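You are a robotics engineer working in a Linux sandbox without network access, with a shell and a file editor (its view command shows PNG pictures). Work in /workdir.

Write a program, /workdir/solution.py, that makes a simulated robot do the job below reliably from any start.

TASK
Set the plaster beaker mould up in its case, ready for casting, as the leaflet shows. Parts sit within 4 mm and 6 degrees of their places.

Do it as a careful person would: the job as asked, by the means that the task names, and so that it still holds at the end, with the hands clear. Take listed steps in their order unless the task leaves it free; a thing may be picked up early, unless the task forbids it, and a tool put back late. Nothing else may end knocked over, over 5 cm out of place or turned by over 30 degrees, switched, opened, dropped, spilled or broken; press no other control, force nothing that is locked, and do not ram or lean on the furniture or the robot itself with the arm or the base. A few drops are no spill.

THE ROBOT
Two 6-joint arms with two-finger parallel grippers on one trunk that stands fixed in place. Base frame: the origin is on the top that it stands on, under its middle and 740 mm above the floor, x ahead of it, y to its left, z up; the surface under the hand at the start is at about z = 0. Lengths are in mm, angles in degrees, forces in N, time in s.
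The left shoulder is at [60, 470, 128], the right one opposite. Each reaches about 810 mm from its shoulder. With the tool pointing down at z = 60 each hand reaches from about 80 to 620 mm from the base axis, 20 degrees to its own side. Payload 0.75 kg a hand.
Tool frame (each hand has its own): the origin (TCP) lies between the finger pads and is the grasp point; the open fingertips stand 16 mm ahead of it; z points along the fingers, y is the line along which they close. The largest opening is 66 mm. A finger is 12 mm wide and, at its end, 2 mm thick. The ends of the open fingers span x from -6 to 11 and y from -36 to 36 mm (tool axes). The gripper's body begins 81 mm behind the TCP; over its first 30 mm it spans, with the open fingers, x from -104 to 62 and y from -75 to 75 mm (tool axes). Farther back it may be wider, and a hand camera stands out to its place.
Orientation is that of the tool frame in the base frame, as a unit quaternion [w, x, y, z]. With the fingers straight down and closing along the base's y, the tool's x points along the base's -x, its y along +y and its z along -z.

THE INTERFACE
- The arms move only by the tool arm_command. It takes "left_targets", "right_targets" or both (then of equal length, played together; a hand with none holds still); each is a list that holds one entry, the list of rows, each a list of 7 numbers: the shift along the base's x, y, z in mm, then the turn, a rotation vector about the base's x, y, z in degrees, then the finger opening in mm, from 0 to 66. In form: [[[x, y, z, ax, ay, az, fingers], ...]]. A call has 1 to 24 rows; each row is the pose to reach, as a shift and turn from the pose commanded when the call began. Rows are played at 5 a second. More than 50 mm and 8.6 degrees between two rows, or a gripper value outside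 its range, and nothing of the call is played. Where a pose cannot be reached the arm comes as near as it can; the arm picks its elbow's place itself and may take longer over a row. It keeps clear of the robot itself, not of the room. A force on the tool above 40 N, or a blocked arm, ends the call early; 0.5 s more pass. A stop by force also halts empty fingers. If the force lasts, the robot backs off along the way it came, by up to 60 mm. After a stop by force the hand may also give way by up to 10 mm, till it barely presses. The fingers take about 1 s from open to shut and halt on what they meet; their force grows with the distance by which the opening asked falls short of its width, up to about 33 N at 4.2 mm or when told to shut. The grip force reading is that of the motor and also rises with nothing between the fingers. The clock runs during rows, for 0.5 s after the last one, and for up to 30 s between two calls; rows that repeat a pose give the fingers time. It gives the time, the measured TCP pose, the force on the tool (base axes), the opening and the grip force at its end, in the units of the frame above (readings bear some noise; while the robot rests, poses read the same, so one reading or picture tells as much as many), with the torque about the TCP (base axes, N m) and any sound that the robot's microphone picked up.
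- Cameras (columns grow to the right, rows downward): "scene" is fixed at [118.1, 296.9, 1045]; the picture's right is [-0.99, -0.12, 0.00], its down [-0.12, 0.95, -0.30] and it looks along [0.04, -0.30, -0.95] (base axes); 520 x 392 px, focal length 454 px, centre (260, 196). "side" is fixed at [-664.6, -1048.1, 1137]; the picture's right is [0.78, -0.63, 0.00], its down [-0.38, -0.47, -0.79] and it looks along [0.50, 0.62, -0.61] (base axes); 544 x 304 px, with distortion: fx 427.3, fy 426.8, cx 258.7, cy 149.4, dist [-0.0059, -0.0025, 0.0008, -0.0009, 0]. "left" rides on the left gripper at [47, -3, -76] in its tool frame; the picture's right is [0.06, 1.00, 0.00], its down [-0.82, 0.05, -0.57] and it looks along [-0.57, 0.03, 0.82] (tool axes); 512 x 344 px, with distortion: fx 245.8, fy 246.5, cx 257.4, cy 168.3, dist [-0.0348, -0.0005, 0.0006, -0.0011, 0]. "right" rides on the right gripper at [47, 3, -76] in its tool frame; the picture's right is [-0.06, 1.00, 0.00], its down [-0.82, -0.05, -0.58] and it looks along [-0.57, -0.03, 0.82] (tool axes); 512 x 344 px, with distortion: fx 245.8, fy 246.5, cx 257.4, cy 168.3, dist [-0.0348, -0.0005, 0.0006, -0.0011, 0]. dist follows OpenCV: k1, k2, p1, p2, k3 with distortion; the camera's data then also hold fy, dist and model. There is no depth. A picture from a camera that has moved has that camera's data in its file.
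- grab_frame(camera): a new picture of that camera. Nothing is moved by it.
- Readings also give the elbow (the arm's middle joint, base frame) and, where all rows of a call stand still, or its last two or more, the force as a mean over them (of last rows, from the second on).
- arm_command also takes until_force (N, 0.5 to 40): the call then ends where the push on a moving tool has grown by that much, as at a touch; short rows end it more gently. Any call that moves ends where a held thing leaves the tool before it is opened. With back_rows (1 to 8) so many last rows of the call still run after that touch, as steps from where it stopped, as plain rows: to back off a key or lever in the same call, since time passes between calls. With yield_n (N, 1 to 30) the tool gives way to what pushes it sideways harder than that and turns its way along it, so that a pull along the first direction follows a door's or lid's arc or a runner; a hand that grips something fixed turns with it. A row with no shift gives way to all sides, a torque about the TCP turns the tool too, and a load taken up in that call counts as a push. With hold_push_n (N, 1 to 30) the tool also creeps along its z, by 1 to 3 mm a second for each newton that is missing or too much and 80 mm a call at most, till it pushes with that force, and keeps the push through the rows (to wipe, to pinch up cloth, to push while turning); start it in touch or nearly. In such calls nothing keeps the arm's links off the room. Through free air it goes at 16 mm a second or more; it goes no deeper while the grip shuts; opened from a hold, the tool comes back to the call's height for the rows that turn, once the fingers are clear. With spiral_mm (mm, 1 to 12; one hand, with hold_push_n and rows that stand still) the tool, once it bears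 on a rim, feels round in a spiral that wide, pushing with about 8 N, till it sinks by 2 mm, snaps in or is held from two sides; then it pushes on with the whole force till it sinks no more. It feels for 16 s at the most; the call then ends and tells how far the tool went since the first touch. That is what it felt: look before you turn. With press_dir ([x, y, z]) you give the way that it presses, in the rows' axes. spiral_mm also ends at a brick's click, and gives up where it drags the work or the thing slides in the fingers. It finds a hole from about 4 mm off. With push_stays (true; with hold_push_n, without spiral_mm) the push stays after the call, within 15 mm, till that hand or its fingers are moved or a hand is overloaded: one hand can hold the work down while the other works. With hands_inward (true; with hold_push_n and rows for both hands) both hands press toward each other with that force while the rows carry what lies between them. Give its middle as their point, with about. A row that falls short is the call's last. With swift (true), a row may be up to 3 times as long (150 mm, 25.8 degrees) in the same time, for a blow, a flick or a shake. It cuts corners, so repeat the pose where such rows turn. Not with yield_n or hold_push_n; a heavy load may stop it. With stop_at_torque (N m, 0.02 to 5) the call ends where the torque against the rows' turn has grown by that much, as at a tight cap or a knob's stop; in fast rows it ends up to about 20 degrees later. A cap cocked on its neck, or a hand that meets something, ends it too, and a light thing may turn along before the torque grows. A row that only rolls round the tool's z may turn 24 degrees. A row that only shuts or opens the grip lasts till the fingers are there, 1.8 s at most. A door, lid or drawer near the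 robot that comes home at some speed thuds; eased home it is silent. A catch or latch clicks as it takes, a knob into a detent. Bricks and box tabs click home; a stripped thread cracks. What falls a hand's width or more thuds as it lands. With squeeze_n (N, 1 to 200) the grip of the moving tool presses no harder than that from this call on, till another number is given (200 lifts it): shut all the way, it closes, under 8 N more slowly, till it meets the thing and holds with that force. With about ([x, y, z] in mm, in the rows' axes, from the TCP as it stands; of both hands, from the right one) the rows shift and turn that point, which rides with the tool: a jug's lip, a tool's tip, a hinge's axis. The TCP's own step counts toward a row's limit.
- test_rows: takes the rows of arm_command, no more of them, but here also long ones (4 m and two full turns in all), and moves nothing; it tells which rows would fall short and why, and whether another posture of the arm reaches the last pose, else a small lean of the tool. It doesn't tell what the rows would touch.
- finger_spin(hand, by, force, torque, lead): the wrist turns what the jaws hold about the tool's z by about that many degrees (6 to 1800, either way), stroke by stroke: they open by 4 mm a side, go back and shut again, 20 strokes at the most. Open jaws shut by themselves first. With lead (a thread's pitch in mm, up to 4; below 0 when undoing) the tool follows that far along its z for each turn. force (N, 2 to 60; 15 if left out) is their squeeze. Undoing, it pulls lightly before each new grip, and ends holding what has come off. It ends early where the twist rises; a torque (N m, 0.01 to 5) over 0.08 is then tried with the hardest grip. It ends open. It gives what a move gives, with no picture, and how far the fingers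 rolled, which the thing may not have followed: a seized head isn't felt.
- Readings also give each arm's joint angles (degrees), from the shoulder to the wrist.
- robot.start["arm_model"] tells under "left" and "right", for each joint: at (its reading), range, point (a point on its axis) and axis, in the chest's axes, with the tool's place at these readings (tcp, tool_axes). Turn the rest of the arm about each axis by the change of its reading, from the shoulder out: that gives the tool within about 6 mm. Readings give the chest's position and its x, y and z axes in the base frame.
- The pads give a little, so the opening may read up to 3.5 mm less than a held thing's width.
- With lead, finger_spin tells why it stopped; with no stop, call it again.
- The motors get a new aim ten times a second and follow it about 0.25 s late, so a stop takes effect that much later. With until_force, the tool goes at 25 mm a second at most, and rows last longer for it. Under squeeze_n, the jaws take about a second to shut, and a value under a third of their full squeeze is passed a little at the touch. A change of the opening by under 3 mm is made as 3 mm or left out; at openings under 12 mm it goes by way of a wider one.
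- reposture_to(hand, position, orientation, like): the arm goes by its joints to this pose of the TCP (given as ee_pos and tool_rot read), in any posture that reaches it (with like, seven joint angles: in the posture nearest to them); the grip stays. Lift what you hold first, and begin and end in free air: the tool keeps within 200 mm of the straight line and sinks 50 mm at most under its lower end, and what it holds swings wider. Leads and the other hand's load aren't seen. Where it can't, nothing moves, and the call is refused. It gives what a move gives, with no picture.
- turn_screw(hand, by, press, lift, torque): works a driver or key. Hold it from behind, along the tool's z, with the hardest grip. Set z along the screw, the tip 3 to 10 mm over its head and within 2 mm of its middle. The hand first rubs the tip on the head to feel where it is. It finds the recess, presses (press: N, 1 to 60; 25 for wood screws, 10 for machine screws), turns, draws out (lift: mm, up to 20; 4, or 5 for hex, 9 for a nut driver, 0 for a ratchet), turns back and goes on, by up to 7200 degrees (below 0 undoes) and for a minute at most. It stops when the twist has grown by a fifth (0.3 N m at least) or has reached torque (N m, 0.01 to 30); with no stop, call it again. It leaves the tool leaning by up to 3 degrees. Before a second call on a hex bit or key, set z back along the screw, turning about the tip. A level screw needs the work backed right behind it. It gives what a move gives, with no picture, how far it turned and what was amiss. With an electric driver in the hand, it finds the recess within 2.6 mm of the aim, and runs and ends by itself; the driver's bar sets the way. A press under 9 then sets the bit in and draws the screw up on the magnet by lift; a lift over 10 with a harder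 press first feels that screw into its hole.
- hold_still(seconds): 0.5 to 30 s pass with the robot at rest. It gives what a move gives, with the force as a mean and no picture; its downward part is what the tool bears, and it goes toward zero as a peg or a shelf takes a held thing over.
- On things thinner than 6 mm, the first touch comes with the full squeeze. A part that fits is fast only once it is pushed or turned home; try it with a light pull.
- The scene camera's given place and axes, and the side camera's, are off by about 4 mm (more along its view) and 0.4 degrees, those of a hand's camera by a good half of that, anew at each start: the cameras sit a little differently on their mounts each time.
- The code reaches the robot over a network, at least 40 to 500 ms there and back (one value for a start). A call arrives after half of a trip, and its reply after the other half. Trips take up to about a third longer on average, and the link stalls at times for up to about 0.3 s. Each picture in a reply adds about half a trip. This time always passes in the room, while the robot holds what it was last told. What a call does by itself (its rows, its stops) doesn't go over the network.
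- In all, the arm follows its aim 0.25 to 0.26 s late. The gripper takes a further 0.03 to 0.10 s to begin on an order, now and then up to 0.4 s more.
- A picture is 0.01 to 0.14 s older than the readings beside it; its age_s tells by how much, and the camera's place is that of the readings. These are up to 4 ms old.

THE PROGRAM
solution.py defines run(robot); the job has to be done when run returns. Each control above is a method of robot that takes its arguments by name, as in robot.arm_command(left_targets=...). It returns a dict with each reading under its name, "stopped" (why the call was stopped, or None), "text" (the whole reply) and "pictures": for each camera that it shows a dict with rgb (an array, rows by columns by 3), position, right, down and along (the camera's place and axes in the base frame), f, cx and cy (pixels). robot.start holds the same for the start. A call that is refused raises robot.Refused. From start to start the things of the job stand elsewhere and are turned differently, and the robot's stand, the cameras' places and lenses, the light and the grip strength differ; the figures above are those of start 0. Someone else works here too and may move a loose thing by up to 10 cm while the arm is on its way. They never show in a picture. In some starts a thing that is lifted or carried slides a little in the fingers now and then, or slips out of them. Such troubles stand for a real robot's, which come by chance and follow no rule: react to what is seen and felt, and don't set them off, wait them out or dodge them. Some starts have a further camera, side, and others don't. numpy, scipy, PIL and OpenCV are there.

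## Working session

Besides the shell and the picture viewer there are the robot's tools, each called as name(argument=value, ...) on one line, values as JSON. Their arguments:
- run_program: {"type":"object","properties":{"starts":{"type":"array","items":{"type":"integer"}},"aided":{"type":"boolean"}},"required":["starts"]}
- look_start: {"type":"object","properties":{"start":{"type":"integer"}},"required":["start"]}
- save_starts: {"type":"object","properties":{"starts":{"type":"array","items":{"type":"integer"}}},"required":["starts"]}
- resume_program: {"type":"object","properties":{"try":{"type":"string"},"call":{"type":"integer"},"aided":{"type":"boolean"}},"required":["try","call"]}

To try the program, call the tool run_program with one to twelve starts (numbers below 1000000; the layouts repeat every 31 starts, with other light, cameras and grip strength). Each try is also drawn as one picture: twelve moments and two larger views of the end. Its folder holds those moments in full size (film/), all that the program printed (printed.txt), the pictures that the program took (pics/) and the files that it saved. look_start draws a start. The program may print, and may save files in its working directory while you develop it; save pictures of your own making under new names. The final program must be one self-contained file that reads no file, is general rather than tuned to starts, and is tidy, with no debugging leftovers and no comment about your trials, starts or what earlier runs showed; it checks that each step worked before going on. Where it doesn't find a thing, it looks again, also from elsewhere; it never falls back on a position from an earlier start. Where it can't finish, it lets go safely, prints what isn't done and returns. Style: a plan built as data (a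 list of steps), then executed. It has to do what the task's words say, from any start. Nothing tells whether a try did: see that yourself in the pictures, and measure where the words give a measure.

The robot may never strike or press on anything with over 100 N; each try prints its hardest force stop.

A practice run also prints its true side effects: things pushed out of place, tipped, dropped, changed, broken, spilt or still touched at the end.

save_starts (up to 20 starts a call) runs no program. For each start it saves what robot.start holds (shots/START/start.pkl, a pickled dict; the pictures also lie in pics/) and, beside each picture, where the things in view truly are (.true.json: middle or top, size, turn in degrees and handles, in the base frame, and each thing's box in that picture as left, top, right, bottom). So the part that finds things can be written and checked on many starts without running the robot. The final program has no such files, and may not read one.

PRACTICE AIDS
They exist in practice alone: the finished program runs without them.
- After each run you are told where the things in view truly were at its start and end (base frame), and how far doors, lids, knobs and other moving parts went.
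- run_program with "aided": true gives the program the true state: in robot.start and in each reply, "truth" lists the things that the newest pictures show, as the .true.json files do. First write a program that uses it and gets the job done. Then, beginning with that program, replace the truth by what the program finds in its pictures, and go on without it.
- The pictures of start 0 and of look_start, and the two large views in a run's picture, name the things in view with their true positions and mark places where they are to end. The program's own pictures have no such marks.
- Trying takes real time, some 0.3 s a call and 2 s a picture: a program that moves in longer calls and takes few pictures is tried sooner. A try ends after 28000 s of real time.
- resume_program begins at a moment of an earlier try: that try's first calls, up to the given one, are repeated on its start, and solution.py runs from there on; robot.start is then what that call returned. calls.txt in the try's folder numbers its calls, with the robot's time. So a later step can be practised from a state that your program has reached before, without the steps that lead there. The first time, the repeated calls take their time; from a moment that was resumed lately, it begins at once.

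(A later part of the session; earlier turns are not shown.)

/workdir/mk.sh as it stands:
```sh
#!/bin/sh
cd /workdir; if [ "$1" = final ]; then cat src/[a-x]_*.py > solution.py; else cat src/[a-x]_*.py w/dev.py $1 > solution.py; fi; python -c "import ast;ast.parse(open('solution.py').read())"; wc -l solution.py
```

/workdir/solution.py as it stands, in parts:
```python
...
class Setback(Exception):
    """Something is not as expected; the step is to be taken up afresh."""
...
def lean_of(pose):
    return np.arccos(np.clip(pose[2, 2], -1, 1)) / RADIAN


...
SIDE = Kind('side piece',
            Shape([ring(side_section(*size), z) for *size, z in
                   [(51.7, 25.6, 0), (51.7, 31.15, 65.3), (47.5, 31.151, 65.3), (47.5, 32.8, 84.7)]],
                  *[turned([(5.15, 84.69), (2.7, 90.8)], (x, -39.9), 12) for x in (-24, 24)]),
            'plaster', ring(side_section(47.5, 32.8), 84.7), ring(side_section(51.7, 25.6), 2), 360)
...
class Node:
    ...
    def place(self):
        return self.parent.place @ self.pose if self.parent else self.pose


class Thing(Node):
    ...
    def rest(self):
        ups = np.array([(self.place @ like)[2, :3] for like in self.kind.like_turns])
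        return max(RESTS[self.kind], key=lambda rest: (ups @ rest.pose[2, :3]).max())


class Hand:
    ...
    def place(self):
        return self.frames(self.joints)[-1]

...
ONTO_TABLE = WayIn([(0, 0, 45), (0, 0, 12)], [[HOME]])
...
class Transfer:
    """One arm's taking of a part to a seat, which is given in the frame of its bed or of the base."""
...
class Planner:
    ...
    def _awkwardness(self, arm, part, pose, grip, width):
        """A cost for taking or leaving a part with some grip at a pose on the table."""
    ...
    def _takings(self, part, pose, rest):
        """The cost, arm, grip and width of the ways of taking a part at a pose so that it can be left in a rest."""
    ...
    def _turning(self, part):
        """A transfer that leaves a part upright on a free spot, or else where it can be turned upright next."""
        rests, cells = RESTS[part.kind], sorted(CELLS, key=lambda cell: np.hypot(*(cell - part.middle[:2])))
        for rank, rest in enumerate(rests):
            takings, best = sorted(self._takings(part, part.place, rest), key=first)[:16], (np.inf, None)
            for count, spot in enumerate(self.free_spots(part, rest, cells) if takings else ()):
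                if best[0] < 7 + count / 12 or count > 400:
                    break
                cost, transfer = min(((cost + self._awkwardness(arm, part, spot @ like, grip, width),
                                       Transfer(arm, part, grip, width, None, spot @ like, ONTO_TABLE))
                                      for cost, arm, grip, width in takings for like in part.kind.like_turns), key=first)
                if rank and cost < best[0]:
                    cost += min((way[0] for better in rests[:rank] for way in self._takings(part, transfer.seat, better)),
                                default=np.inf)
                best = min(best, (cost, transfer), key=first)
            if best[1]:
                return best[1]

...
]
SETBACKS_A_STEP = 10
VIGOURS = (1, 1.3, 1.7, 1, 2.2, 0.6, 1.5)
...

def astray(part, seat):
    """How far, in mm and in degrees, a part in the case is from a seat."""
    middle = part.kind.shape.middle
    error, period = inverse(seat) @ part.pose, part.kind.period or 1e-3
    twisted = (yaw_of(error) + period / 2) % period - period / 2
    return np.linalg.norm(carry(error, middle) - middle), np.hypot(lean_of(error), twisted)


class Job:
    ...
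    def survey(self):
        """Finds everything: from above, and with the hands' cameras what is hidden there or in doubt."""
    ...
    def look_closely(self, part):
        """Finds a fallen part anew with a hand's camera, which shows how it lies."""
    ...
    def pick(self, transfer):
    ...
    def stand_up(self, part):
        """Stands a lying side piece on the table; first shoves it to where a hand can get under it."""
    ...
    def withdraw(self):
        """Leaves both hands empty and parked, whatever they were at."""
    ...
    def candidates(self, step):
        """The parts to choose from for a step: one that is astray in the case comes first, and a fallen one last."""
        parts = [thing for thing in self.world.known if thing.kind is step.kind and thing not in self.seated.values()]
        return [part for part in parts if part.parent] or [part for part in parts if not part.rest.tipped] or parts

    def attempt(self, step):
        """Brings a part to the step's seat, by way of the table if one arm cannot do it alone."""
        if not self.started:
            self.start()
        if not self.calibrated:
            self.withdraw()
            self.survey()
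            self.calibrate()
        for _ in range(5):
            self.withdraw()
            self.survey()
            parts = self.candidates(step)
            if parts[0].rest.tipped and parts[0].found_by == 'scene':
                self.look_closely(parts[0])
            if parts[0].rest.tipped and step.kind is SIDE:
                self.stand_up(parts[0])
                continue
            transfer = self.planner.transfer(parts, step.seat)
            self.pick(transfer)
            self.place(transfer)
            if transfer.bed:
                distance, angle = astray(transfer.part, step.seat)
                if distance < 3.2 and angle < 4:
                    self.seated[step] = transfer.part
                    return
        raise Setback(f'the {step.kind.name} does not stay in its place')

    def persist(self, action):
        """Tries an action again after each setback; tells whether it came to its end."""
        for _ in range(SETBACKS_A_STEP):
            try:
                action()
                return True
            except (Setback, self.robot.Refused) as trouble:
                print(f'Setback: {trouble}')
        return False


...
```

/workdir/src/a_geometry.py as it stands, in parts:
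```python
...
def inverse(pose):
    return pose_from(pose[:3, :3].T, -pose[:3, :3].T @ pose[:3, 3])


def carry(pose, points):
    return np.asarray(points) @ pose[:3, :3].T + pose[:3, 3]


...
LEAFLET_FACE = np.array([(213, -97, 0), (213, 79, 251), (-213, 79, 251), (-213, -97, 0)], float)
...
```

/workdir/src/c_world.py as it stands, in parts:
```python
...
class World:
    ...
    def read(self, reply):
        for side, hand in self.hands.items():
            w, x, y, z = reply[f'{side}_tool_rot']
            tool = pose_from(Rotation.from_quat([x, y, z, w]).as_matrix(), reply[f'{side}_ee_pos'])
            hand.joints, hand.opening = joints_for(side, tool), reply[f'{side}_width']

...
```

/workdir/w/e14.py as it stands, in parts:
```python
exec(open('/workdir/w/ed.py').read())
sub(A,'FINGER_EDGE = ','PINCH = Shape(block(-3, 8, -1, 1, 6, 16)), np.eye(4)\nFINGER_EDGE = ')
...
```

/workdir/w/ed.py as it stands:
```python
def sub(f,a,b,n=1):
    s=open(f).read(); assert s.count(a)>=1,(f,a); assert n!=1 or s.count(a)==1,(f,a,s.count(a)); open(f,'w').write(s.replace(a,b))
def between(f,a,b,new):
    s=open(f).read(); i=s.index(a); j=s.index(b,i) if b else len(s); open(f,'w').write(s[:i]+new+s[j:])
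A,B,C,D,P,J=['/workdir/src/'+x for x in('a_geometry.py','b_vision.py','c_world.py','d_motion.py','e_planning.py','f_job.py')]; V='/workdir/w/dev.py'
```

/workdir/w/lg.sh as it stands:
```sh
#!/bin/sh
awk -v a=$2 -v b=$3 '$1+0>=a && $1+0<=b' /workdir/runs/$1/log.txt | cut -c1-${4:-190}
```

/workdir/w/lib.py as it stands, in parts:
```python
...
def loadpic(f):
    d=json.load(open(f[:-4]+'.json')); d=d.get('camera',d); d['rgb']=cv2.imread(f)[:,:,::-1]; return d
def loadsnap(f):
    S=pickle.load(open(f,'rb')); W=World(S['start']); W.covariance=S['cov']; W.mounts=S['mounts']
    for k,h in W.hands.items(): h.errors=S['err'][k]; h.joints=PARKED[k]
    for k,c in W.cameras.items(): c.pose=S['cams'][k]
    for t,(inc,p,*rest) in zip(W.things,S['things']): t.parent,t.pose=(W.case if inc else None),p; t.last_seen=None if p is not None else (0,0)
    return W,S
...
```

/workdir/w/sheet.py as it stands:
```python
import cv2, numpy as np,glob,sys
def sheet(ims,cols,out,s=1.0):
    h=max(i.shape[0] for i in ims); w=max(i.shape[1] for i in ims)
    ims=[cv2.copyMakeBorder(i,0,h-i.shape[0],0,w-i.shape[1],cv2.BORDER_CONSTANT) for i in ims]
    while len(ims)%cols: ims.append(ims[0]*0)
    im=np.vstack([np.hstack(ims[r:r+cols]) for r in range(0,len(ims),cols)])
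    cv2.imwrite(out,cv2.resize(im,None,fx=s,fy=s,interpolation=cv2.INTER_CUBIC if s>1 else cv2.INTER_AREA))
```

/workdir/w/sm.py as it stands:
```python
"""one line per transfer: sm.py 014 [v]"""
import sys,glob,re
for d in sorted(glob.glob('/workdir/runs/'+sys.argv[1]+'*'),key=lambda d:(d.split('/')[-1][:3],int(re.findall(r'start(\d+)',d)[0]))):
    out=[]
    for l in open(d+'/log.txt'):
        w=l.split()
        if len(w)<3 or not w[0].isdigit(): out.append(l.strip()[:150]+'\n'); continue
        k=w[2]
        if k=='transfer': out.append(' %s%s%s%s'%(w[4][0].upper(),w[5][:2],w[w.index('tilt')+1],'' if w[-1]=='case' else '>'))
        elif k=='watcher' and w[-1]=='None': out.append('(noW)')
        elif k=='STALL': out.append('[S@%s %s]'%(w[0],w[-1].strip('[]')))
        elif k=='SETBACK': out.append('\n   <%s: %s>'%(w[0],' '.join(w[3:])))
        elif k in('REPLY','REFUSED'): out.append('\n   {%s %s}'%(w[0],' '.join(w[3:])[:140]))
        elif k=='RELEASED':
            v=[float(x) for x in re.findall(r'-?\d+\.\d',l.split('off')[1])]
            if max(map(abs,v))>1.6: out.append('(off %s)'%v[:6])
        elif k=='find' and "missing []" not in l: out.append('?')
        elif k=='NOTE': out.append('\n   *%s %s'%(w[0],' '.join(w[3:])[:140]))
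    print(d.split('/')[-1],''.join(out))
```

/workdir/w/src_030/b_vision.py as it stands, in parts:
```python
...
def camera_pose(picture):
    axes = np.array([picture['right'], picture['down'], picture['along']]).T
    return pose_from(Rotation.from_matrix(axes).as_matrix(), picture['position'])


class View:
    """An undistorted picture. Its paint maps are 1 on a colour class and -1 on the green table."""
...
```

```bash
cd /workdir && cat > w/t47.py <<'E'
exec(open('/workdir/w/lib.py').read())
ims=[]
for d in ('030_start44','030_start47','030_start51','030_start54'):
    W,S=loadsnap(sorted(glob.glob(f'runs/{d}/snap*.pkl'))[2]); best=(0,)
    for f in glob.glob(f'runs/{d}/pics/*.json'):
        if 'true' in f: continue
        j=json.load(open(f)); 
        if 'right' not in j: continue
        P=carry(inverse(camera_pose(j))@W.leaflet.place,LEAFLET_FACE); px=P[:,:2]/P[:,2:]*j['f']+(j['cx'],j['cy'])
        if P[:,2].min()<30: continue
        m=np.zeros((344,512),np.uint8); cv2.fillConvexPoly(m,px.astype(np.int32),1); a=cv2.contourArea(px.astype(np.float32))
        if 'scene' not in f: m[110:,:170]=0; m[110:,340:]=0
        s=m.sum()*(m.sum()/a)**4
        if s>best[0]: best=(s,f,px)
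    v=View(loadpic(best[1][:-5]+'.png')); H=cv2.getPerspectiveTransform(best[2].astype(np.float32),np.float32([(740,540),(740,20),(20,20),(20,540)]))
    ims.append(np.clip(cv2.warpPerspective(np.float32(loadpic(best[1][:-5]+'.png')['rgb']),H,(760,560),flags=cv2.INTER_CUBIC)[:,:,::-1],0,255).astype(np.uint8))
sheet(ims,2,'w/a.png',1)
E
python w/t47.py; ls w/*.png | head -30
```

```text
w/a.png
w/b.png
w/c.png
```

View /workdir/w/a.png

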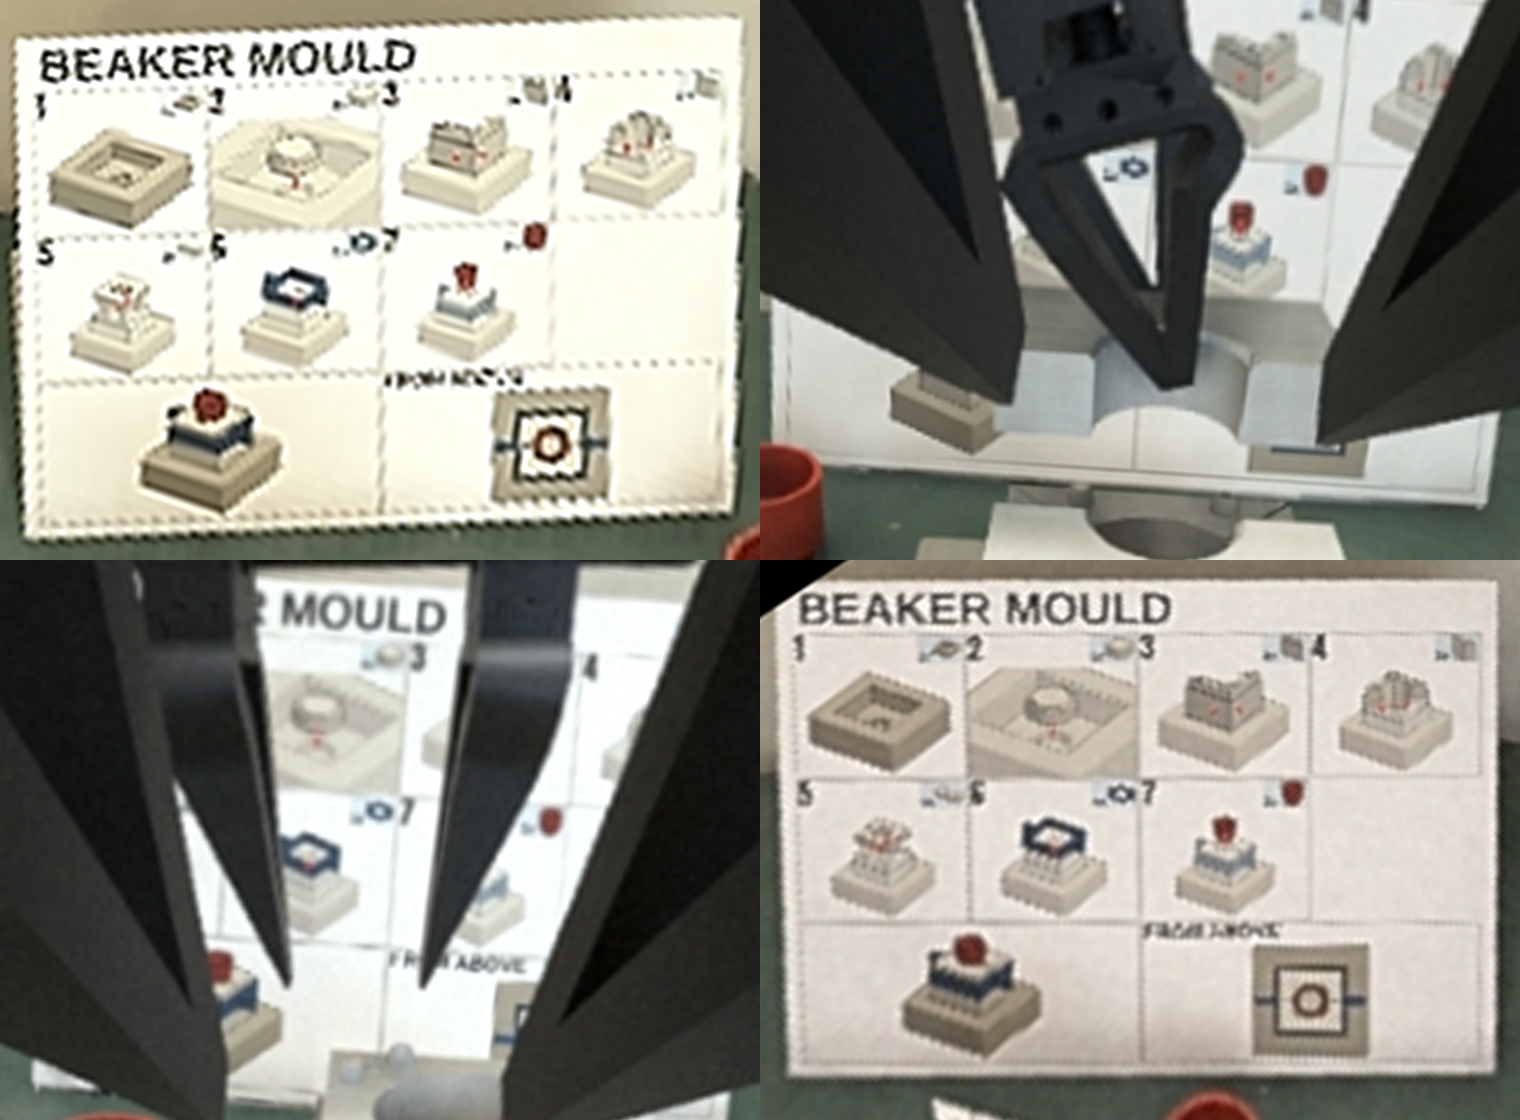

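```bash
cd /workdir && cat > w/e15.py <<'E'
exec(open('/workdir/w/ed.py').read())
between(J,'        for _ in range(5):\n            self.withdraw()','    def persist','''        for _ in range(MOVES_A_STEP):
            self.withdraw()
            self.survey()
            parts = self.candidates(step)
            if parts[0].rest.tipped and parts[0].found_by == 'scene':
                self.look_closely(parts[0])
            elif parts[0].rest.tipped and step.kind is SIDE:
                self.stand_up(parts[0])
            else:
                transfer = self.planner.transfer(parts, step.seat)
                self.pick(transfer)
                self.place(transfer)
                if transfer.bed and sits_at(transfer.part, step.seat):
                    self.seated[step] = transfer.part
                    return
        raise Setback(f'the {step.kind.name} does not stay in its place')

''')
sub(J,'SETBACKS_A_STEP = 10','SETBACKS_A_STEP, MOVES_A_STEP = 10, 6')
sub(J,'''def astray(part, seat):
    """How far, in mm and in degrees, a part in the case is from a seat."""''','''def sits_at(part, seat):
    """Whether a part in the case is at a seat, with a margin to the task's 4 mm and 6 degrees."""''')
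sub(J,"return np.linalg.norm(carry(error, middle) - middle), np.hypot(lean_of(error), twisted)","return np.linalg.norm(carry(error, middle) - middle) < 3.2 and np.hypot(lean_of(error), twisted) < 4")
between(P,'                cost, transfer = min(((cost + self._awk','                best = min(best, (cost, transfer), key=first)','''                ways = [(cost + self._awkwardness(arm, part, spot @ like, grip, width),
                         Transfer(arm, part, grip, width, None, spot @ like, ONTO_TABLE))
                        for cost, arm, grip, width in takings for like in part.kind.like_turns]
                cost, transfer = min(ways, key=first)
                if rank and cost < best[0]:
                    onward = [way[0] for better in rests[:rank] for way in self._takings(part, transfer.seat, better)]
                    cost += min(onward, default=np.inf)
''')
E
python w/e15.py; awk 'length>120{print FILENAME": "FNR}' src/*.py; ./mk.sh final; python -m pyflakes solution.py; ./mk.sh; cp -r src w/src_031
```

```text
2034 solution.py
2153 solution.py
python3.13: No module named pyflakes
```

run_program(starts=[59,60,61,62,63,64,66,67,68,69,70,71], aided=true)

```text
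start 59: the program ran to its end; ended at 966 s after 397 calls; force stops 0; side effects: none; picture: runs/031_start59/film.png
truly, at the start (base frame, mm): foot piece middle [183.0, 210.0, 13.0], turned -101.0 degrees; side piece middle [530.0, 234.0, 46.0], turned -179.0 degrees; side piece middle [289.0, 208.0, 46.0], turned 6.0 degrees; side piece middle [42.0, 262.0, 46.0], turned -39.0 degrees; side piece middle [382.0, 207.0, 46.0], turned 85.0 degrees; collar half middle [108.0, -78.0, 12.0], turned -84.0 degrees; collar half middle [108.0, -243.0, 12.0], turned -147.0 degrees; mould band middle [308.0, -263.0, 16.0], turned 21.0 degrees; filling cup middle [403.0, -48.0, 25.0], turned -160.0 degrees; mould case middle [261.0, 2.0, 31.0], turned -96.0 degrees; leaflet middle [575.0, -66.0, 133.0], turned -96.0 degrees
truly, at the end (base frame, mm): foot piece middle [261.0, 1.0, 33.0], turned 163.0 degrees; side piece middle [264.0, 36.0, 74.0], turned 174.0 degrees; side piece middle [225.0, 4.0, 74.0], turned -96.0 degrees; side piece middle [296.0, -3.0, 74.0], turned 84.0 degrees; side piece middle [256.0, -34.0, 74.0], turned -6.0 degrees; collar half middle [284.0, -1.0, 125.0], turned 84.0 degrees; collar half middle [237.0, 3.0, 125.0], turned -95.0 degrees; mould band middle [261.0, 1.0, 110.0], turned 84.0 degrees; filling cup middle [262.0, 1.0, 148.0], turned 161.0 degrees

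start 60: the program ran to its end; ended at 976 s after 387 calls; force stops 0; side effects: none; picture: runs/031_start60/film.png
truly, at the start (base frame, mm): foot piece middle [230.0, 234.0, 13.0], turned -172.0 degrees; side piece middle [77.0, 237.0, 46.0], turned 122.0 degrees; side piece middle [277.0, 446.0, 46.0], turned -32.0 degrees; side piece middle [333.0, 284.0, 46.0], turned 6.0 degrees; side piece middle [390.0, 421.0, 46.0], turned -116.0 degrees; collar half middle [265.0, -135.0, 12.0], turned 39.0 degrees; collar half middle [233.0, -380.0, 12.0], turned 108.0 degrees; mould band middle [500.0, -260.0, 16.0], turned -132.0 degrees; filling cup middle [475.0, 61.0, 25.0], turned -78.0 degrees; mould case middle [321.0, 41.0, 31.0], turned -92.0 degrees
truly, at the end (base frame, mm): foot piece middle [320.0, 41.0, 33.0], turned 96.0 degrees; side piece middle [320.0, 5.0, 74.0], turned -1.0 degrees; side piece middle [285.0, 41.0, 74.0], turned -91.0 degrees; side piece middle [357.0, 39.0, 74.0], turned 88.0 degrees; side piece middle [322.0, 76.0, 74.0], turned 178.0 degrees; collar half middle [297.0, 42.0, 125.0], turned -91.0 degrees; collar half middle [345.0, 41.0, 125.0], turned 88.0 degrees; mould band middle [321.0, 41.0, 110.0], turned -91.0 degrees; filling cup middle [322.0, 40.0, 148.0], turned -176.0 degrees

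start 61: the program ran to its end; ended at 1114 s after 385 calls; force stops 0; side effects: none; picture: runs/031_start61/film.png
truly, at the start (base frame, mm): foot piece middle [239.0, 248.0, 13.0], turned -21.0 degrees; side piece middle [131.0, 307.0, 46.0], turned 109.0 degrees; side piece middle [301.0, 361.0, 46.0], turned -162.0 degrees; side piece middle [327.0, 225.0, 46.0], turned -81.0 degrees; side piece middle [482.0, 91.0, 46.0], turned -41.0 degrees; collar half middle [58.0, -145.0, 12.0], turned -67.0 degrees; collar half middle [314.0, -272.0, 12.0], turned -89.0 degrees; mould band middle [452.0, -197.0, 16.0], turned -140.0 degrees; filling cup middle [100.0, -9.0, 25.0], turned 103.0 degrees; mould case middle [330.0, 64.0, 31.0], turned -88.0 degrees; leaflet middle [666.0, 71.0, 133.0], turned -91.0 degrees
truly, at the end (base frame, mm): foot piece middle [329.0, 64.0, 33.0], turned -111.0 degrees; side piece middle [366.0, 65.0, 74.0], turned 92.0 degrees; side piece middle [331.0, 29.0, 74.0], turned 2.0 degrees; side piece middle [294.0, 62.0, 74.0], turned -88.0 degrees; side piece middle [328.0, 98.0, 74.0], turned -178.0 degrees; collar half middle [306.0, 63.0, 125.0], turned -87.0 degrees; collar half middle [353.0, 65.0, 125.0], turned 93.0 degrees; mould band middle [330.0, 65.0, 110.0], turned -88.0 degrees; filling cup middle [329.0, 64.0, 148.0], turned 131.0 degrees

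start 62: the program ran to its end; ended at 976 s after 369 calls; force stops 0; side effects: none; picture: runs/031_start62/film.png
truly, at the start (base frame, mm): foot piece middle [48.0, -136.0, 13.0], turned -174.0 degrees; side piece middle [272.0, 303.0, 46.0], turned -177.0 degrees; side piece middle [363.0, 199.0, 46.0], turned 104.0 degrees; side piece middle [415.0, -14.0, 46.0], turned -23.0 degrees; side piece middle [171.0, 167.0, 46.0], turned -2.0 degrees; collar half middle [227.0, -223.0, 12.0], turned -97.0 degrees; collar half middle [12.0, -233.0, 12.0], turned 98.0 degrees; mould band middle [370.0, -265.0, 16.0], turned 171.0 degrees; filling cup middle [396.0, -147.0, 25.0], turned -105.0 degrees; mould case middle [252.0, 0.0, 31.0], turned -101.0 degrees; leaflet middle [592.0, 5.0, 133.0], turned -101.0 degrees
truly, at the end (base frame, mm): foot piece middle [253.0, 0.0, 33.0], turned 85.0 degrees; side piece middle [217.0, 7.0, 74.0], turned -101.0 degrees; side piece middle [287.0, -8.0, 74.0], turned 79.0 degrees; side piece middle [259.0, 34.0, 74.0], turned 169.0 degrees; side piece middle [245.0, -35.0, 74.0], turned -11.0 degrees; collar half middle [229.0, 5.0, 125.0], turned -101.0 degrees; collar half middle [276.0, -5.0, 125.0], turned 79.0 degrees; mould band middle [253.0, 1.0, 110.0], turned 79.0 degrees; filling cup middle [253.0, 0.0, 148.0], turned -178.0 degrees

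start 63: the program ran to its end; ended at 1117 s after 442 calls; force stops 0; side effects: none; picture: runs/031_start63/film.png
truly, at the start (base frame, mm): foot piece middle [135.0, 80.0, 13.0], turned 80.0 degrees; side piece middle [224.0, 163.0, 46.0], turned 1.0 degrees; side piece middle [198.0, 322.0, 46.0], turned 80.0 degrees; side piece middle [428.0, 34.0, 46.0], turned 99.0 degrees; side piece middle [395.0, 185.0, 46.0], turned -57.0 degrees; collar half middle [68.0, -176.0, 12.0], turned 41.0 degrees; collar half middle [237.0, -300.0, 12.0], turned 171.0 degrees; mould band middle [452.0, -291.0, 16.0], turned -176.0 degrees; filling cup middle [451.0, -149.0, 25.0], turned -10.0 degrees; mould case middle [289.0, -46.0, 31.0], turned -80.0 degrees; leaflet middle [631.0, -38.0, 133.0], turned -78.0 degrees
truly, at the end (base frame, mm): foot piece middle [289.0, -46.0, 33.0], turned 0.0 degrees; side piece middle [254.0, -53.0, 74.0], turned -80.0 degrees; side piece middle [294.0, -81.0, 74.0], turned 10.0 degrees; side piece middle [324.0, -40.0, 74.0], turned 100.0 degrees; side piece middle [284.0, -12.0, 74.0], turned -170.0 degrees; collar half middle [266.0, -51.0, 125.0], turned -80.0 degrees; collar half middle [313.0, -42.0, 125.0], turned 100.0 degrees; mould band middle [289.0, -45.0, 110.0], turned -80.0 degrees; filling cup middle [290.0, -46.0, 148.0], turned -90.0 degrees

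start 64: the program ran to its end; ended at 1111 s after 436 calls; force stops 0; side effects: none; picture: runs/031_start64/film.png
truly, at the start (base frame, mm): foot piece middle [292.0, 260.0, 13.0], turned 106.0 degrees; side piece middle [443.0, -63.0, 46.0], turned -112.0 degrees; side piece middle [167.0, 156.0, 46.0], turned 30.0 degrees; side piece middle [-5.0, 146.0, 46.0], turned 127.0 degrees; side piece middle [315.0, 121.0, 46.0], turned -4.0 degrees; collar half middle [92.0, -129.0, 12.0], turned -3.0 degrees; collar half middle [212.0, -342.0, 12.0], turned 28.0 degrees; mould band middle [347.0, -358.0, 16.0], turned -89.0 degrees; filling cup middle [368.0, -195.0, 25.0], turned 85.0 degrees; mould case middle [283.0, -17.0, 31.0], turned -96.0 degrees; leaflet middle [615.0, -12.0, 133.0], turned -93.0 degrees
truly, at the end (base frame, mm): foot piece middle [283.0, -16.0, 33.0], turned 8.0 degrees; side piece middle [279.0, -52.0, 74.0], turned -6.0 degrees; side piece middle [247.0, -14.0, 74.0], turned -96.0 degrees; side piece middle [319.0, -21.0, 74.0], turned 84.0 degrees; side piece middle [286.0, 18.0, 74.0], turned 174.0 degrees; collar half middle [259.0, -15.0, 125.0], turned -96.0 degrees; collar half middle [308.0, -20.0, 125.0], turned 84.0 degrees; mould band middle [283.0, -17.0, 110.0], turned -96.0 degrees; filling cup middle [285.0, -18.0, 148.0], turned -102.0 degrees

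start 66: the program ran to its end; ended at 1137 s after 437 calls; force stops 0; side effects: none; picture: runs/031_start66/film.png
truly, at the start (base frame, mm): foot piece middle [240.0, 115.0, 13.0], turned -9.0 degrees; side piece middle [181.0, 291.0, 46.0], turned 52.0 degrees; side piece middle [101.0, 144.0, 46.0], turned 153.0 degrees; side piece middle [349.0, 188.0, 46.0], turned 47.0 degrees; side piece middle [446.0, 190.0, 46.0], turned 99.0 degrees; collar half middle [316.0, -277.0, 12.0], turned 177.0 degrees; collar half middle [42.0, -261.0, 12.0], turned -17.0 degrees; mould band middle [350.0, -410.0, 16.0], turned -32.0 degrees; filling cup middle [440.0, -3.0, 25.0], turned 64.0 degrees; mould case middle [255.0, -82.0, 31.0], turned -98.0 degrees; leaflet middle [591.0, -92.0, 133.0], turned -96.0 degrees
truly, at the end (base frame, mm): foot piece middle [255.0, -83.0, 33.0], turned 73.0 degrees; side piece middle [249.0, -117.0, 74.0], turned -8.0 degrees; side piece middle [291.0, -87.0, 74.0], turned 82.0 degrees; side piece middle [260.0, -48.0, 74.0], turned 172.0 degrees; side piece middle [219.0, -77.0, 74.0], turned -98.0 degrees; collar half middle [231.0, -79.0, 125.0], turned -98.0 degrees; collar half middle [279.0, -85.0, 125.0], turned 83.0 degrees; mould band middle [255.0, -81.0, 110.0], turned 82.0 degrees; filling cup middle [255.0, -82.0, 148.0], turned -4.0 degrees

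start 67: the program ran to its end; ended at 929 s after 367 calls; force stops 0; side effects: none; picture: runs/031_start67/film.png
truly, at the start (base frame, mm): foot piece middle [147.0, 182.0, 13.0], turned 106.0 degrees; side piece middle [418.0, 170.0, 46.0], turned 68.0 degrees; side piece middle [225.0, 291.0, 46.0], turned -144.0 degrees; side piece middle [305.0, 253.0, 46.0], turned -103.0 degrees; side piece middle [539.0, 309.0, 46.0], turned -76.0 degrees; collar half middle [248.0, -150.0, 12.0], turned -117.0 degrees; collar half middle [139.0, -284.0, 12.0], turned -136.0 degrees; mould band middle [371.0, -244.0, 16.0], turned 171.0 degrees; filling cup middle [456.0, -69.0, 25.0], turned -14.0 degrees; mould case middle [309.0, 16.0, 31.0], turned -101.0 degrees; leaflet middle [642.0, -25.0, 133.0], turned -100.0 degrees
truly, at the end (base frame, mm): foot piece middle [308.0, 16.0, 33.0], turned 4.0 degrees; side piece middle [315.0, 51.0, 74.0], turned 169.0 degrees; side piece middle [301.0, -19.0, 74.0], turned -11.0 degrees; side piece middle [343.0, 8.0, 74.0], turned 78.0 degrees; side piece middle [273.0, 22.0, 74.0], turned -101.0 degrees; collar half middle [284.0, 20.0, 125.0], turned -101.0 degrees; collar half middle [331.0, 11.0, 125.0], turned 78.0 degrees; mould band middle [309.0, 16.0, 110.0], turned 79.0 degrees; filling cup middle [308.0, 16.0, 148.0], turned -83.0 degrees

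start 68: the program ran to its end; ended at 1174 s after 459 calls; force stops 0; side effects: none; picture: runs/031_start68/film.png
truly, at the start (base frame, mm): foot piece middle [132.0, -36.0, 13.0], turned 116.0 degrees; side piece middle [239.0, 140.0, 46.0], turned -15.0 degrees; side piece middle [374.0, 164.0, 46.0], turned -53.0 degrees; side piece middle [350.0, 51.0, 46.0], turned 135.0 degrees; side piece middle [366.0, 308.0, 46.0], turned -40.0 degrees; collar half middle [90.0, -139.0, 12.0], turned -68.0 degrees; collar half middle [51.0, -253.0, 12.0], turned -148.0 degrees; mould band middle [299.0, -363.0, 16.0], turned 74.0 degrees; filling cup middle [456.0, -318.0, 25.0], turned 122.0 degrees; mould case middle [300.0, -107.0, 31.0], turned -98.0 degrees; leaflet middle [535.0, -49.0, 133.0], turned -104.0 degrees
truly, at the end (base frame, mm): foot piece middle [299.0, -107.0, 33.0], turned 18.0 degrees; side piece middle [304.0, -71.0, 74.0], turned 172.0 degrees; side piece middle [294.0, -142.0, 74.0], turned -8.0 degrees; side piece middle [335.0, -113.0, 74.0], turned 82.0 degrees; side piece middle [264.0, -102.0, 74.0], turned -98.0 degrees; collar half middle [324.0, -111.0, 125.0], turned 82.0 degrees; collar half middle [276.0, -104.0, 125.0], turned -99.0 degrees; mould band middle [300.0, -106.0, 110.0], turned -98.0 degrees; filling cup middle [301.0, -107.0, 148.0], turned 25.0 degrees

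start 69: the program ran to its end; ended at 991 s after 403 calls; force stops 0; side effects: none; picture: runs/031_start69/film.png
truly, at the start (base frame, mm): foot piece middle [420.0, 99.0, 13.0], turned 117.0 degrees; side piece middle [146.0, 161.0, 46.0], turned 155.0 degrees; side piece middle [266.0, 175.0, 46.0], turned -81.0 degrees; side piece middle [427.0, 196.0, 46.0], turned 5.0 degrees; side piece middle [443.0, 301.0, 46.0], turned 134.0 degrees; collar half middle [105.0, -148.0, 12.0], turned -27.0 degrees; collar half middle [265.0, -460.0, 12.0], turned -71.0 degrees; mould band middle [385.0, -272.0, 16.0], turned 22.0 degrees; filling cup middle [457.0, -12.0, 25.0], turned -114.0 degrees; mould case middle [305.0, -59.0, 31.0], turned -87.0 degrees; leaflet middle [644.0, -122.0, 133.0], turned -84.0 degrees
truly, at the end (base frame, mm): foot piece middle [306.0, -60.0, 33.0], turned -61.0 degrees; side piece middle [270.0, -62.0, 74.0], turned -87.0 degrees; side piece middle [305.0, -25.0, 74.0], turned -177.0 degrees; side piece middle [306.0, -95.0, 74.0], turned 3.0 degrees; side piece middle [341.0, -58.0, 74.0], turned 93.0 degrees; collar half middle [281.0, -61.0, 125.0], turned -87.0 degrees; collar half middle [329.0, -58.0, 125.0], turned 92.0 degrees; mould band middle [305.0, -59.0, 110.0], turned 93.0 degrees; filling cup middle [305.0, -58.0, 148.0], turned -172.0 degrees

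start 70: the program ran to its end; ended at 958 s after 393 calls; force stops 0; side effects: none; picture: runs/031_start70/film.png
truly, at the start (base frame, mm): foot piece middle [369.0, 263.0, 13.0], turned 166.0 degrees; side piece middle [211.0, 361.0, 46.0], turned 135.0 degrees; side piece middle [40.0, 141.0, 46.0], turned -19.0 degrees; side piece middle [415.0, 369.0, 46.0], turned -159.0 degrees; side piece middle [442.0, 127.0, 46.0], turned 64.0 degrees; collar half middle [193.0, -139.0, 12.0], turned -69.0 degrees; collar half middle [190.0, -311.0, 12.0], turned -45.0 degrees; mould band middle [372.0, -224.0, 16.0], turned -89.0 degrees; filling cup middle [449.0, -48.0, 25.0], turned 35.0 degrees; mould case middle [295.0, 53.0, 31.0], turned -85.0 degrees; leaflet middle [621.0, 111.0, 133.0], turned -85.0 degrees
truly, at the end (base frame, mm): foot piece middle [295.0, 52.0, 33.0], turned 83.0 degrees; side piece middle [292.0, 87.0, 74.0], turned -175.0 degrees; side piece middle [297.0, 17.0, 74.0], turned 5.0 degrees; side piece middle [260.0, 48.0, 74.0], turned -85.0 degrees; side piece middle [331.0, 55.0, 74.0], turned 95.0 degrees; collar half middle [272.0, 50.0, 125.0], turned -85.0 degrees; collar half middle [319.0, 54.0, 125.0], turned 95.0 degrees; mould band middle [294.0, 53.0, 110.0], turned -85.0 degrees; filling cup middle [295.0, 52.0, 148.0], turned 8.0 degrees

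start 71: the program ran to its end; ended at 1047 s after 409 calls; force stops 0; side effects: none; picture: runs/031_start71/film.png
truly, at the start (base frame, mm): foot piece middle [79.0, 319.0, 13.0], turned -48.0 degrees; side piece middle [419.0, 213.0, 46.0], turned 70.0 degrees; side piece middle [292.0, 239.0, 46.0], turned 13.0 degrees; side piece middle [114.0, 171.0, 46.0], turned 174.0 degrees; side piece middle [246.0, 144.0, 46.0], turned 168.0 degrees; collar half middle [249.0, -180.0, 12.0], turned 158.0 degrees; collar half middle [43.0, -298.0, 12.0], turned -32.0 degrees; mould band middle [275.0, -389.0, 16.0], turned -21.0 degrees; filling cup middle [350.0, -22.0, 25.0], turned -37.0 degrees; leaflet middle [505.0, -77.0, 133.0], turned -100.0 degrees; mould case middle [182.0, -14.0, 31.0], turned -102.0 degrees
truly, at the end (base frame, mm): foot piece middle [182.0, -15.0, 33.0], turned -153.0 degrees; side piece middle [217.0, -22.0, 74.0], turned 78.0 degrees; side piece middle [175.0, -49.0, 74.0], turned -12.0 degrees; side piece middle [189.0, 20.0, 74.0], turned 168.0 degrees; side piece middle [148.0, -7.0, 74.0], turned -102.0 degrees; collar half middle [158.0, -9.0, 125.0], turned -102.0 degrees; collar half middle [206.0, -20.0, 125.0], turned 78.0 degrees; mould band middle [183.0, -14.0, 110.0], turned -102.0 degrees; filling cup middle [182.0, -14.0, 148.0], turned -108.0 degrees
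```

```bash
cd /workdir && python w/sm.py 031 | grep -v "{.*left the tool"
```

```text
031_start59  Lfo0 Lsi0 Lsi16[S@133 5.3][S@147 6.4][S@158 28.7] Lsi8 Lsi0 Rco0
   <258: the collar half is not where it was> Rco8 Lco8 Rba0 Rfi8
031_start60  Lfo0 Lsi0 Lsi8 Lsi8 Lsi0 Rco8 Rco16[S@289 6.4] Rba0 Lfi8
031_start61  Lfo0 Lsi0 Lsi8[S@135 2.5] Lsi0 Lsi8 Rco16 Rco24 Rba8 Lfi8
031_start62  Rfo0 Lsi0 Lsi8 Lsi8 Lsi16 Rco0 Rco0 Rba0 Rfi0
031_start63  Rfo0 Lsi8 Lsi0> Rsi0[S@168 10.5] Lsi16 Lsi0 Rco0
   <290: stopped in row 7 (right hand): the held thing left the tool; the commanded pose is now the measured one>? Rco0 Rco0
   <336: the collar half is not where it was> Rco8 Rba0 Rfi0
031_start64 ??????????? Lfo0
   <79: the foot piece is not where it was> Lfo0 Lsi0 Rsi8 Lsi8 Lsi0 Rco0 Rco0 Rba0 Rfi0
031_start66  Lfo8 Lsi8 Lsi0> Rsi0 Lsi24 Lsi8 Rco0 Rco8 Rba0
   <346: the band is not where it was> Rba0[S@378 2.9] Rfi16
031_start67  Lfo0 Lsi0 Lsi16 Lsi8 Lsi0 Rco8 Rco8 Rba0 Rfi16
031_start68  Rfo0 Lsi24 Lsi0> Rsi0 Lsi0> Rsi0 Lsi24 Rco0 Rco0 Rba0 Rfi0
031_start69  Lfo8 Lsi16 Lsi0> Rsi0 Lsi24 Lsi8 Rco0 Rco8 Rba0 Rfi16
031_start70 ???? Lfo0 Lsi0 Lsi0 Lsi0 Lsi0 Rco16 Rco24 Rba0[S@332 3.3] Rfi24
031_start71  Lfo8 Lsi0 Lsi8 Lsi0 Lsi0
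   <198: stopped in row 5 (left hand): the held thing left the tool; the commanded pose is now the measured one> Lsi0 Rco8 Rco24 Rba0[S@337 39.1][S@350 41.6] Rfi0
```

```bash
cd /workdir && cat mk.sh && ls src w | head -100 && wc -l src/*.py && w/lg.sh 031_start64 0 60 | cut -c1-220 | head -90
```

```text
#!/bin/sh
cd /workdir; if [ "$1" = final ]; then cat src/[a-x]_*.py > solution.py; else cat src/[a-x]_*.py w/dev.py $1 > solution.py; fi; python -c "import ast;ast.parse(open('solution.py').read())"; wc -l solution.py
src:
a_geometry.py
b_vision.py
c_world.py
d_motion.py
e_planning.py
f_job.py

w:
Ts20.pkl
a.png
b.png
ba.pkl
ba.py
base.py
bd.pkl
bd2.pkl
bd3.pkl
c.png
ctl.py
dev.py
e1.py
e10.py
e11.py
e12.py
e13.py
e14.py
e15.py
e2.py
e3.py
e4.py
e5.py
e6.py
e7.py
e8.py
e9.py
ed.py
lag.npy
lg.sh
lib.py
o0.txt
o1.txt
ov.py
ovs.py
par.json
pv.py
rec0.pkl
rec1.pkl
rp.py
sheet.py
slips.py
sm.py
src_013
src_016
src_023
src_023b
src_030
src_031
t1.py
t10.py
t11.py
t12.py
t13.py
t14.py
t15.py
t16.py
t17.py
t18.py
t19.py
t2.py
t20.py
t21.py
t22.py
t23.py
t24.py
t25.py
t26.py
t3.py
t30.py
t31.py
t32.py
t33.py
t34.py
t35.py
t36.py
t37.py
t38.py
t39.py
t4.py
t40.py
t41.py
t42.py
t43.py
t44.py
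t45.py
t46.py
t47.py
t5.py
t6.py
t7.py
   308 src/a_geometry.py
   312 src/b_vision.py
   423 src/c_world.py
   152 src/d_motion.py
   500 src/e_planning.py
   339 src/f_job.py
  2034 total
  0    0 STEP the foot piece into the recess
  7   16   pic1 scene 0.0s 
  7   16   find 3.5s missing ['side piece'] leaflet [608.8  -8.7 -93.0] []
  7   16   pic2 scene 0.3s ca1:208/92/100
 10   27   pic3 right 0.3s ca1:161/80/100
 10   27   find 0.7s missing ['side piece'] leaflet [608.8  -8.7 -93.0] [([615.0, -12.0], -93.0)]
 10   27   pic4 right 0.1s ca1:161/81/100
 14   40   pic5 right 0.1s 
 14   40   find 1.4s missing ['side piece'] leaflet [608.8  -8.7 -93.0] []
 14   40   pic6 right 0.1s 
 18   53   pic7 right 0.1s ca1:211/73/95
 18   53   find 0.7s missing ['side piece'] leaflet [608.8  -8.7 -93.0] []
 18   53   pic8 right 0.1s ca1:211/74/95
 22   66   pic9 left 0.2s 
 22   66   find 1.0s missing ['side piece'] leaflet [608.8  -8.7 -93.0] []
 22   66   pic10 left 0.0s 
 25   76   pic11 right 0.1s ca1:33/100/92
 25   76   find 0.7s missing ['side piece'] leaflet [608.8  -8.7 -93.0] [([615.0, -12.0], -93.0)]
 25   76   pic12 right 0.1s ca1:32/100/95
 29   89   pic13 left 0.3s ca1:75/42/59?
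 29   89   find 0.6s missing ['side piece'] leaflet [608.8  -8.7 -93.0] []
 29   89   pic14 left 0.1s ca1:75/43/59
 34  104   pic15 right 0.1s ca1:86/61/73
 34  104   find 0.9s missing ['side piece'] leaflet [608.8  -8.7 -93.0] []
 34  104   pic16 right 0.1s ca1:86/60/73
 38  117   pic17 left 0.1s ca1:33/97/58
 38  117   find 0.4s missing ['side piece'] leaflet [608.8  -8.7 -93.0] [([615.0, -12.0], -93.0)]
 38  117   pic18 left 0.1s ca1:32/99/56
 42  131   pic19 right 0.1s ca1:53/60/36
 42  131   find 0.6s missing ['side piece'] leaflet [608.8  -8.7 -93.0] []
 42  131   pic20 right 0.1s ca1:53/60/36
 46  144   pic21 right 0.1s 
 46  144   find 0.8s missing ['side piece'] leaflet [608.8  -8.7 -93.0] []
 46  144   pic22 right 0.1s 
 50  158   pic23 left 0.1s ca1:31/60/7
 50  158   find 1.1s missing [] leaflet [608.8  -8.7 -93.0] []
 50  158   pic24 left 0.3s ca1:31/60/6
 55  176   pic25 left 0.1s ca1:239/77/100
 57  182   pic26 left 0.1s ca1:252/91/100
 59  188   pic27 left 0.1s ca1:235/78/85
```

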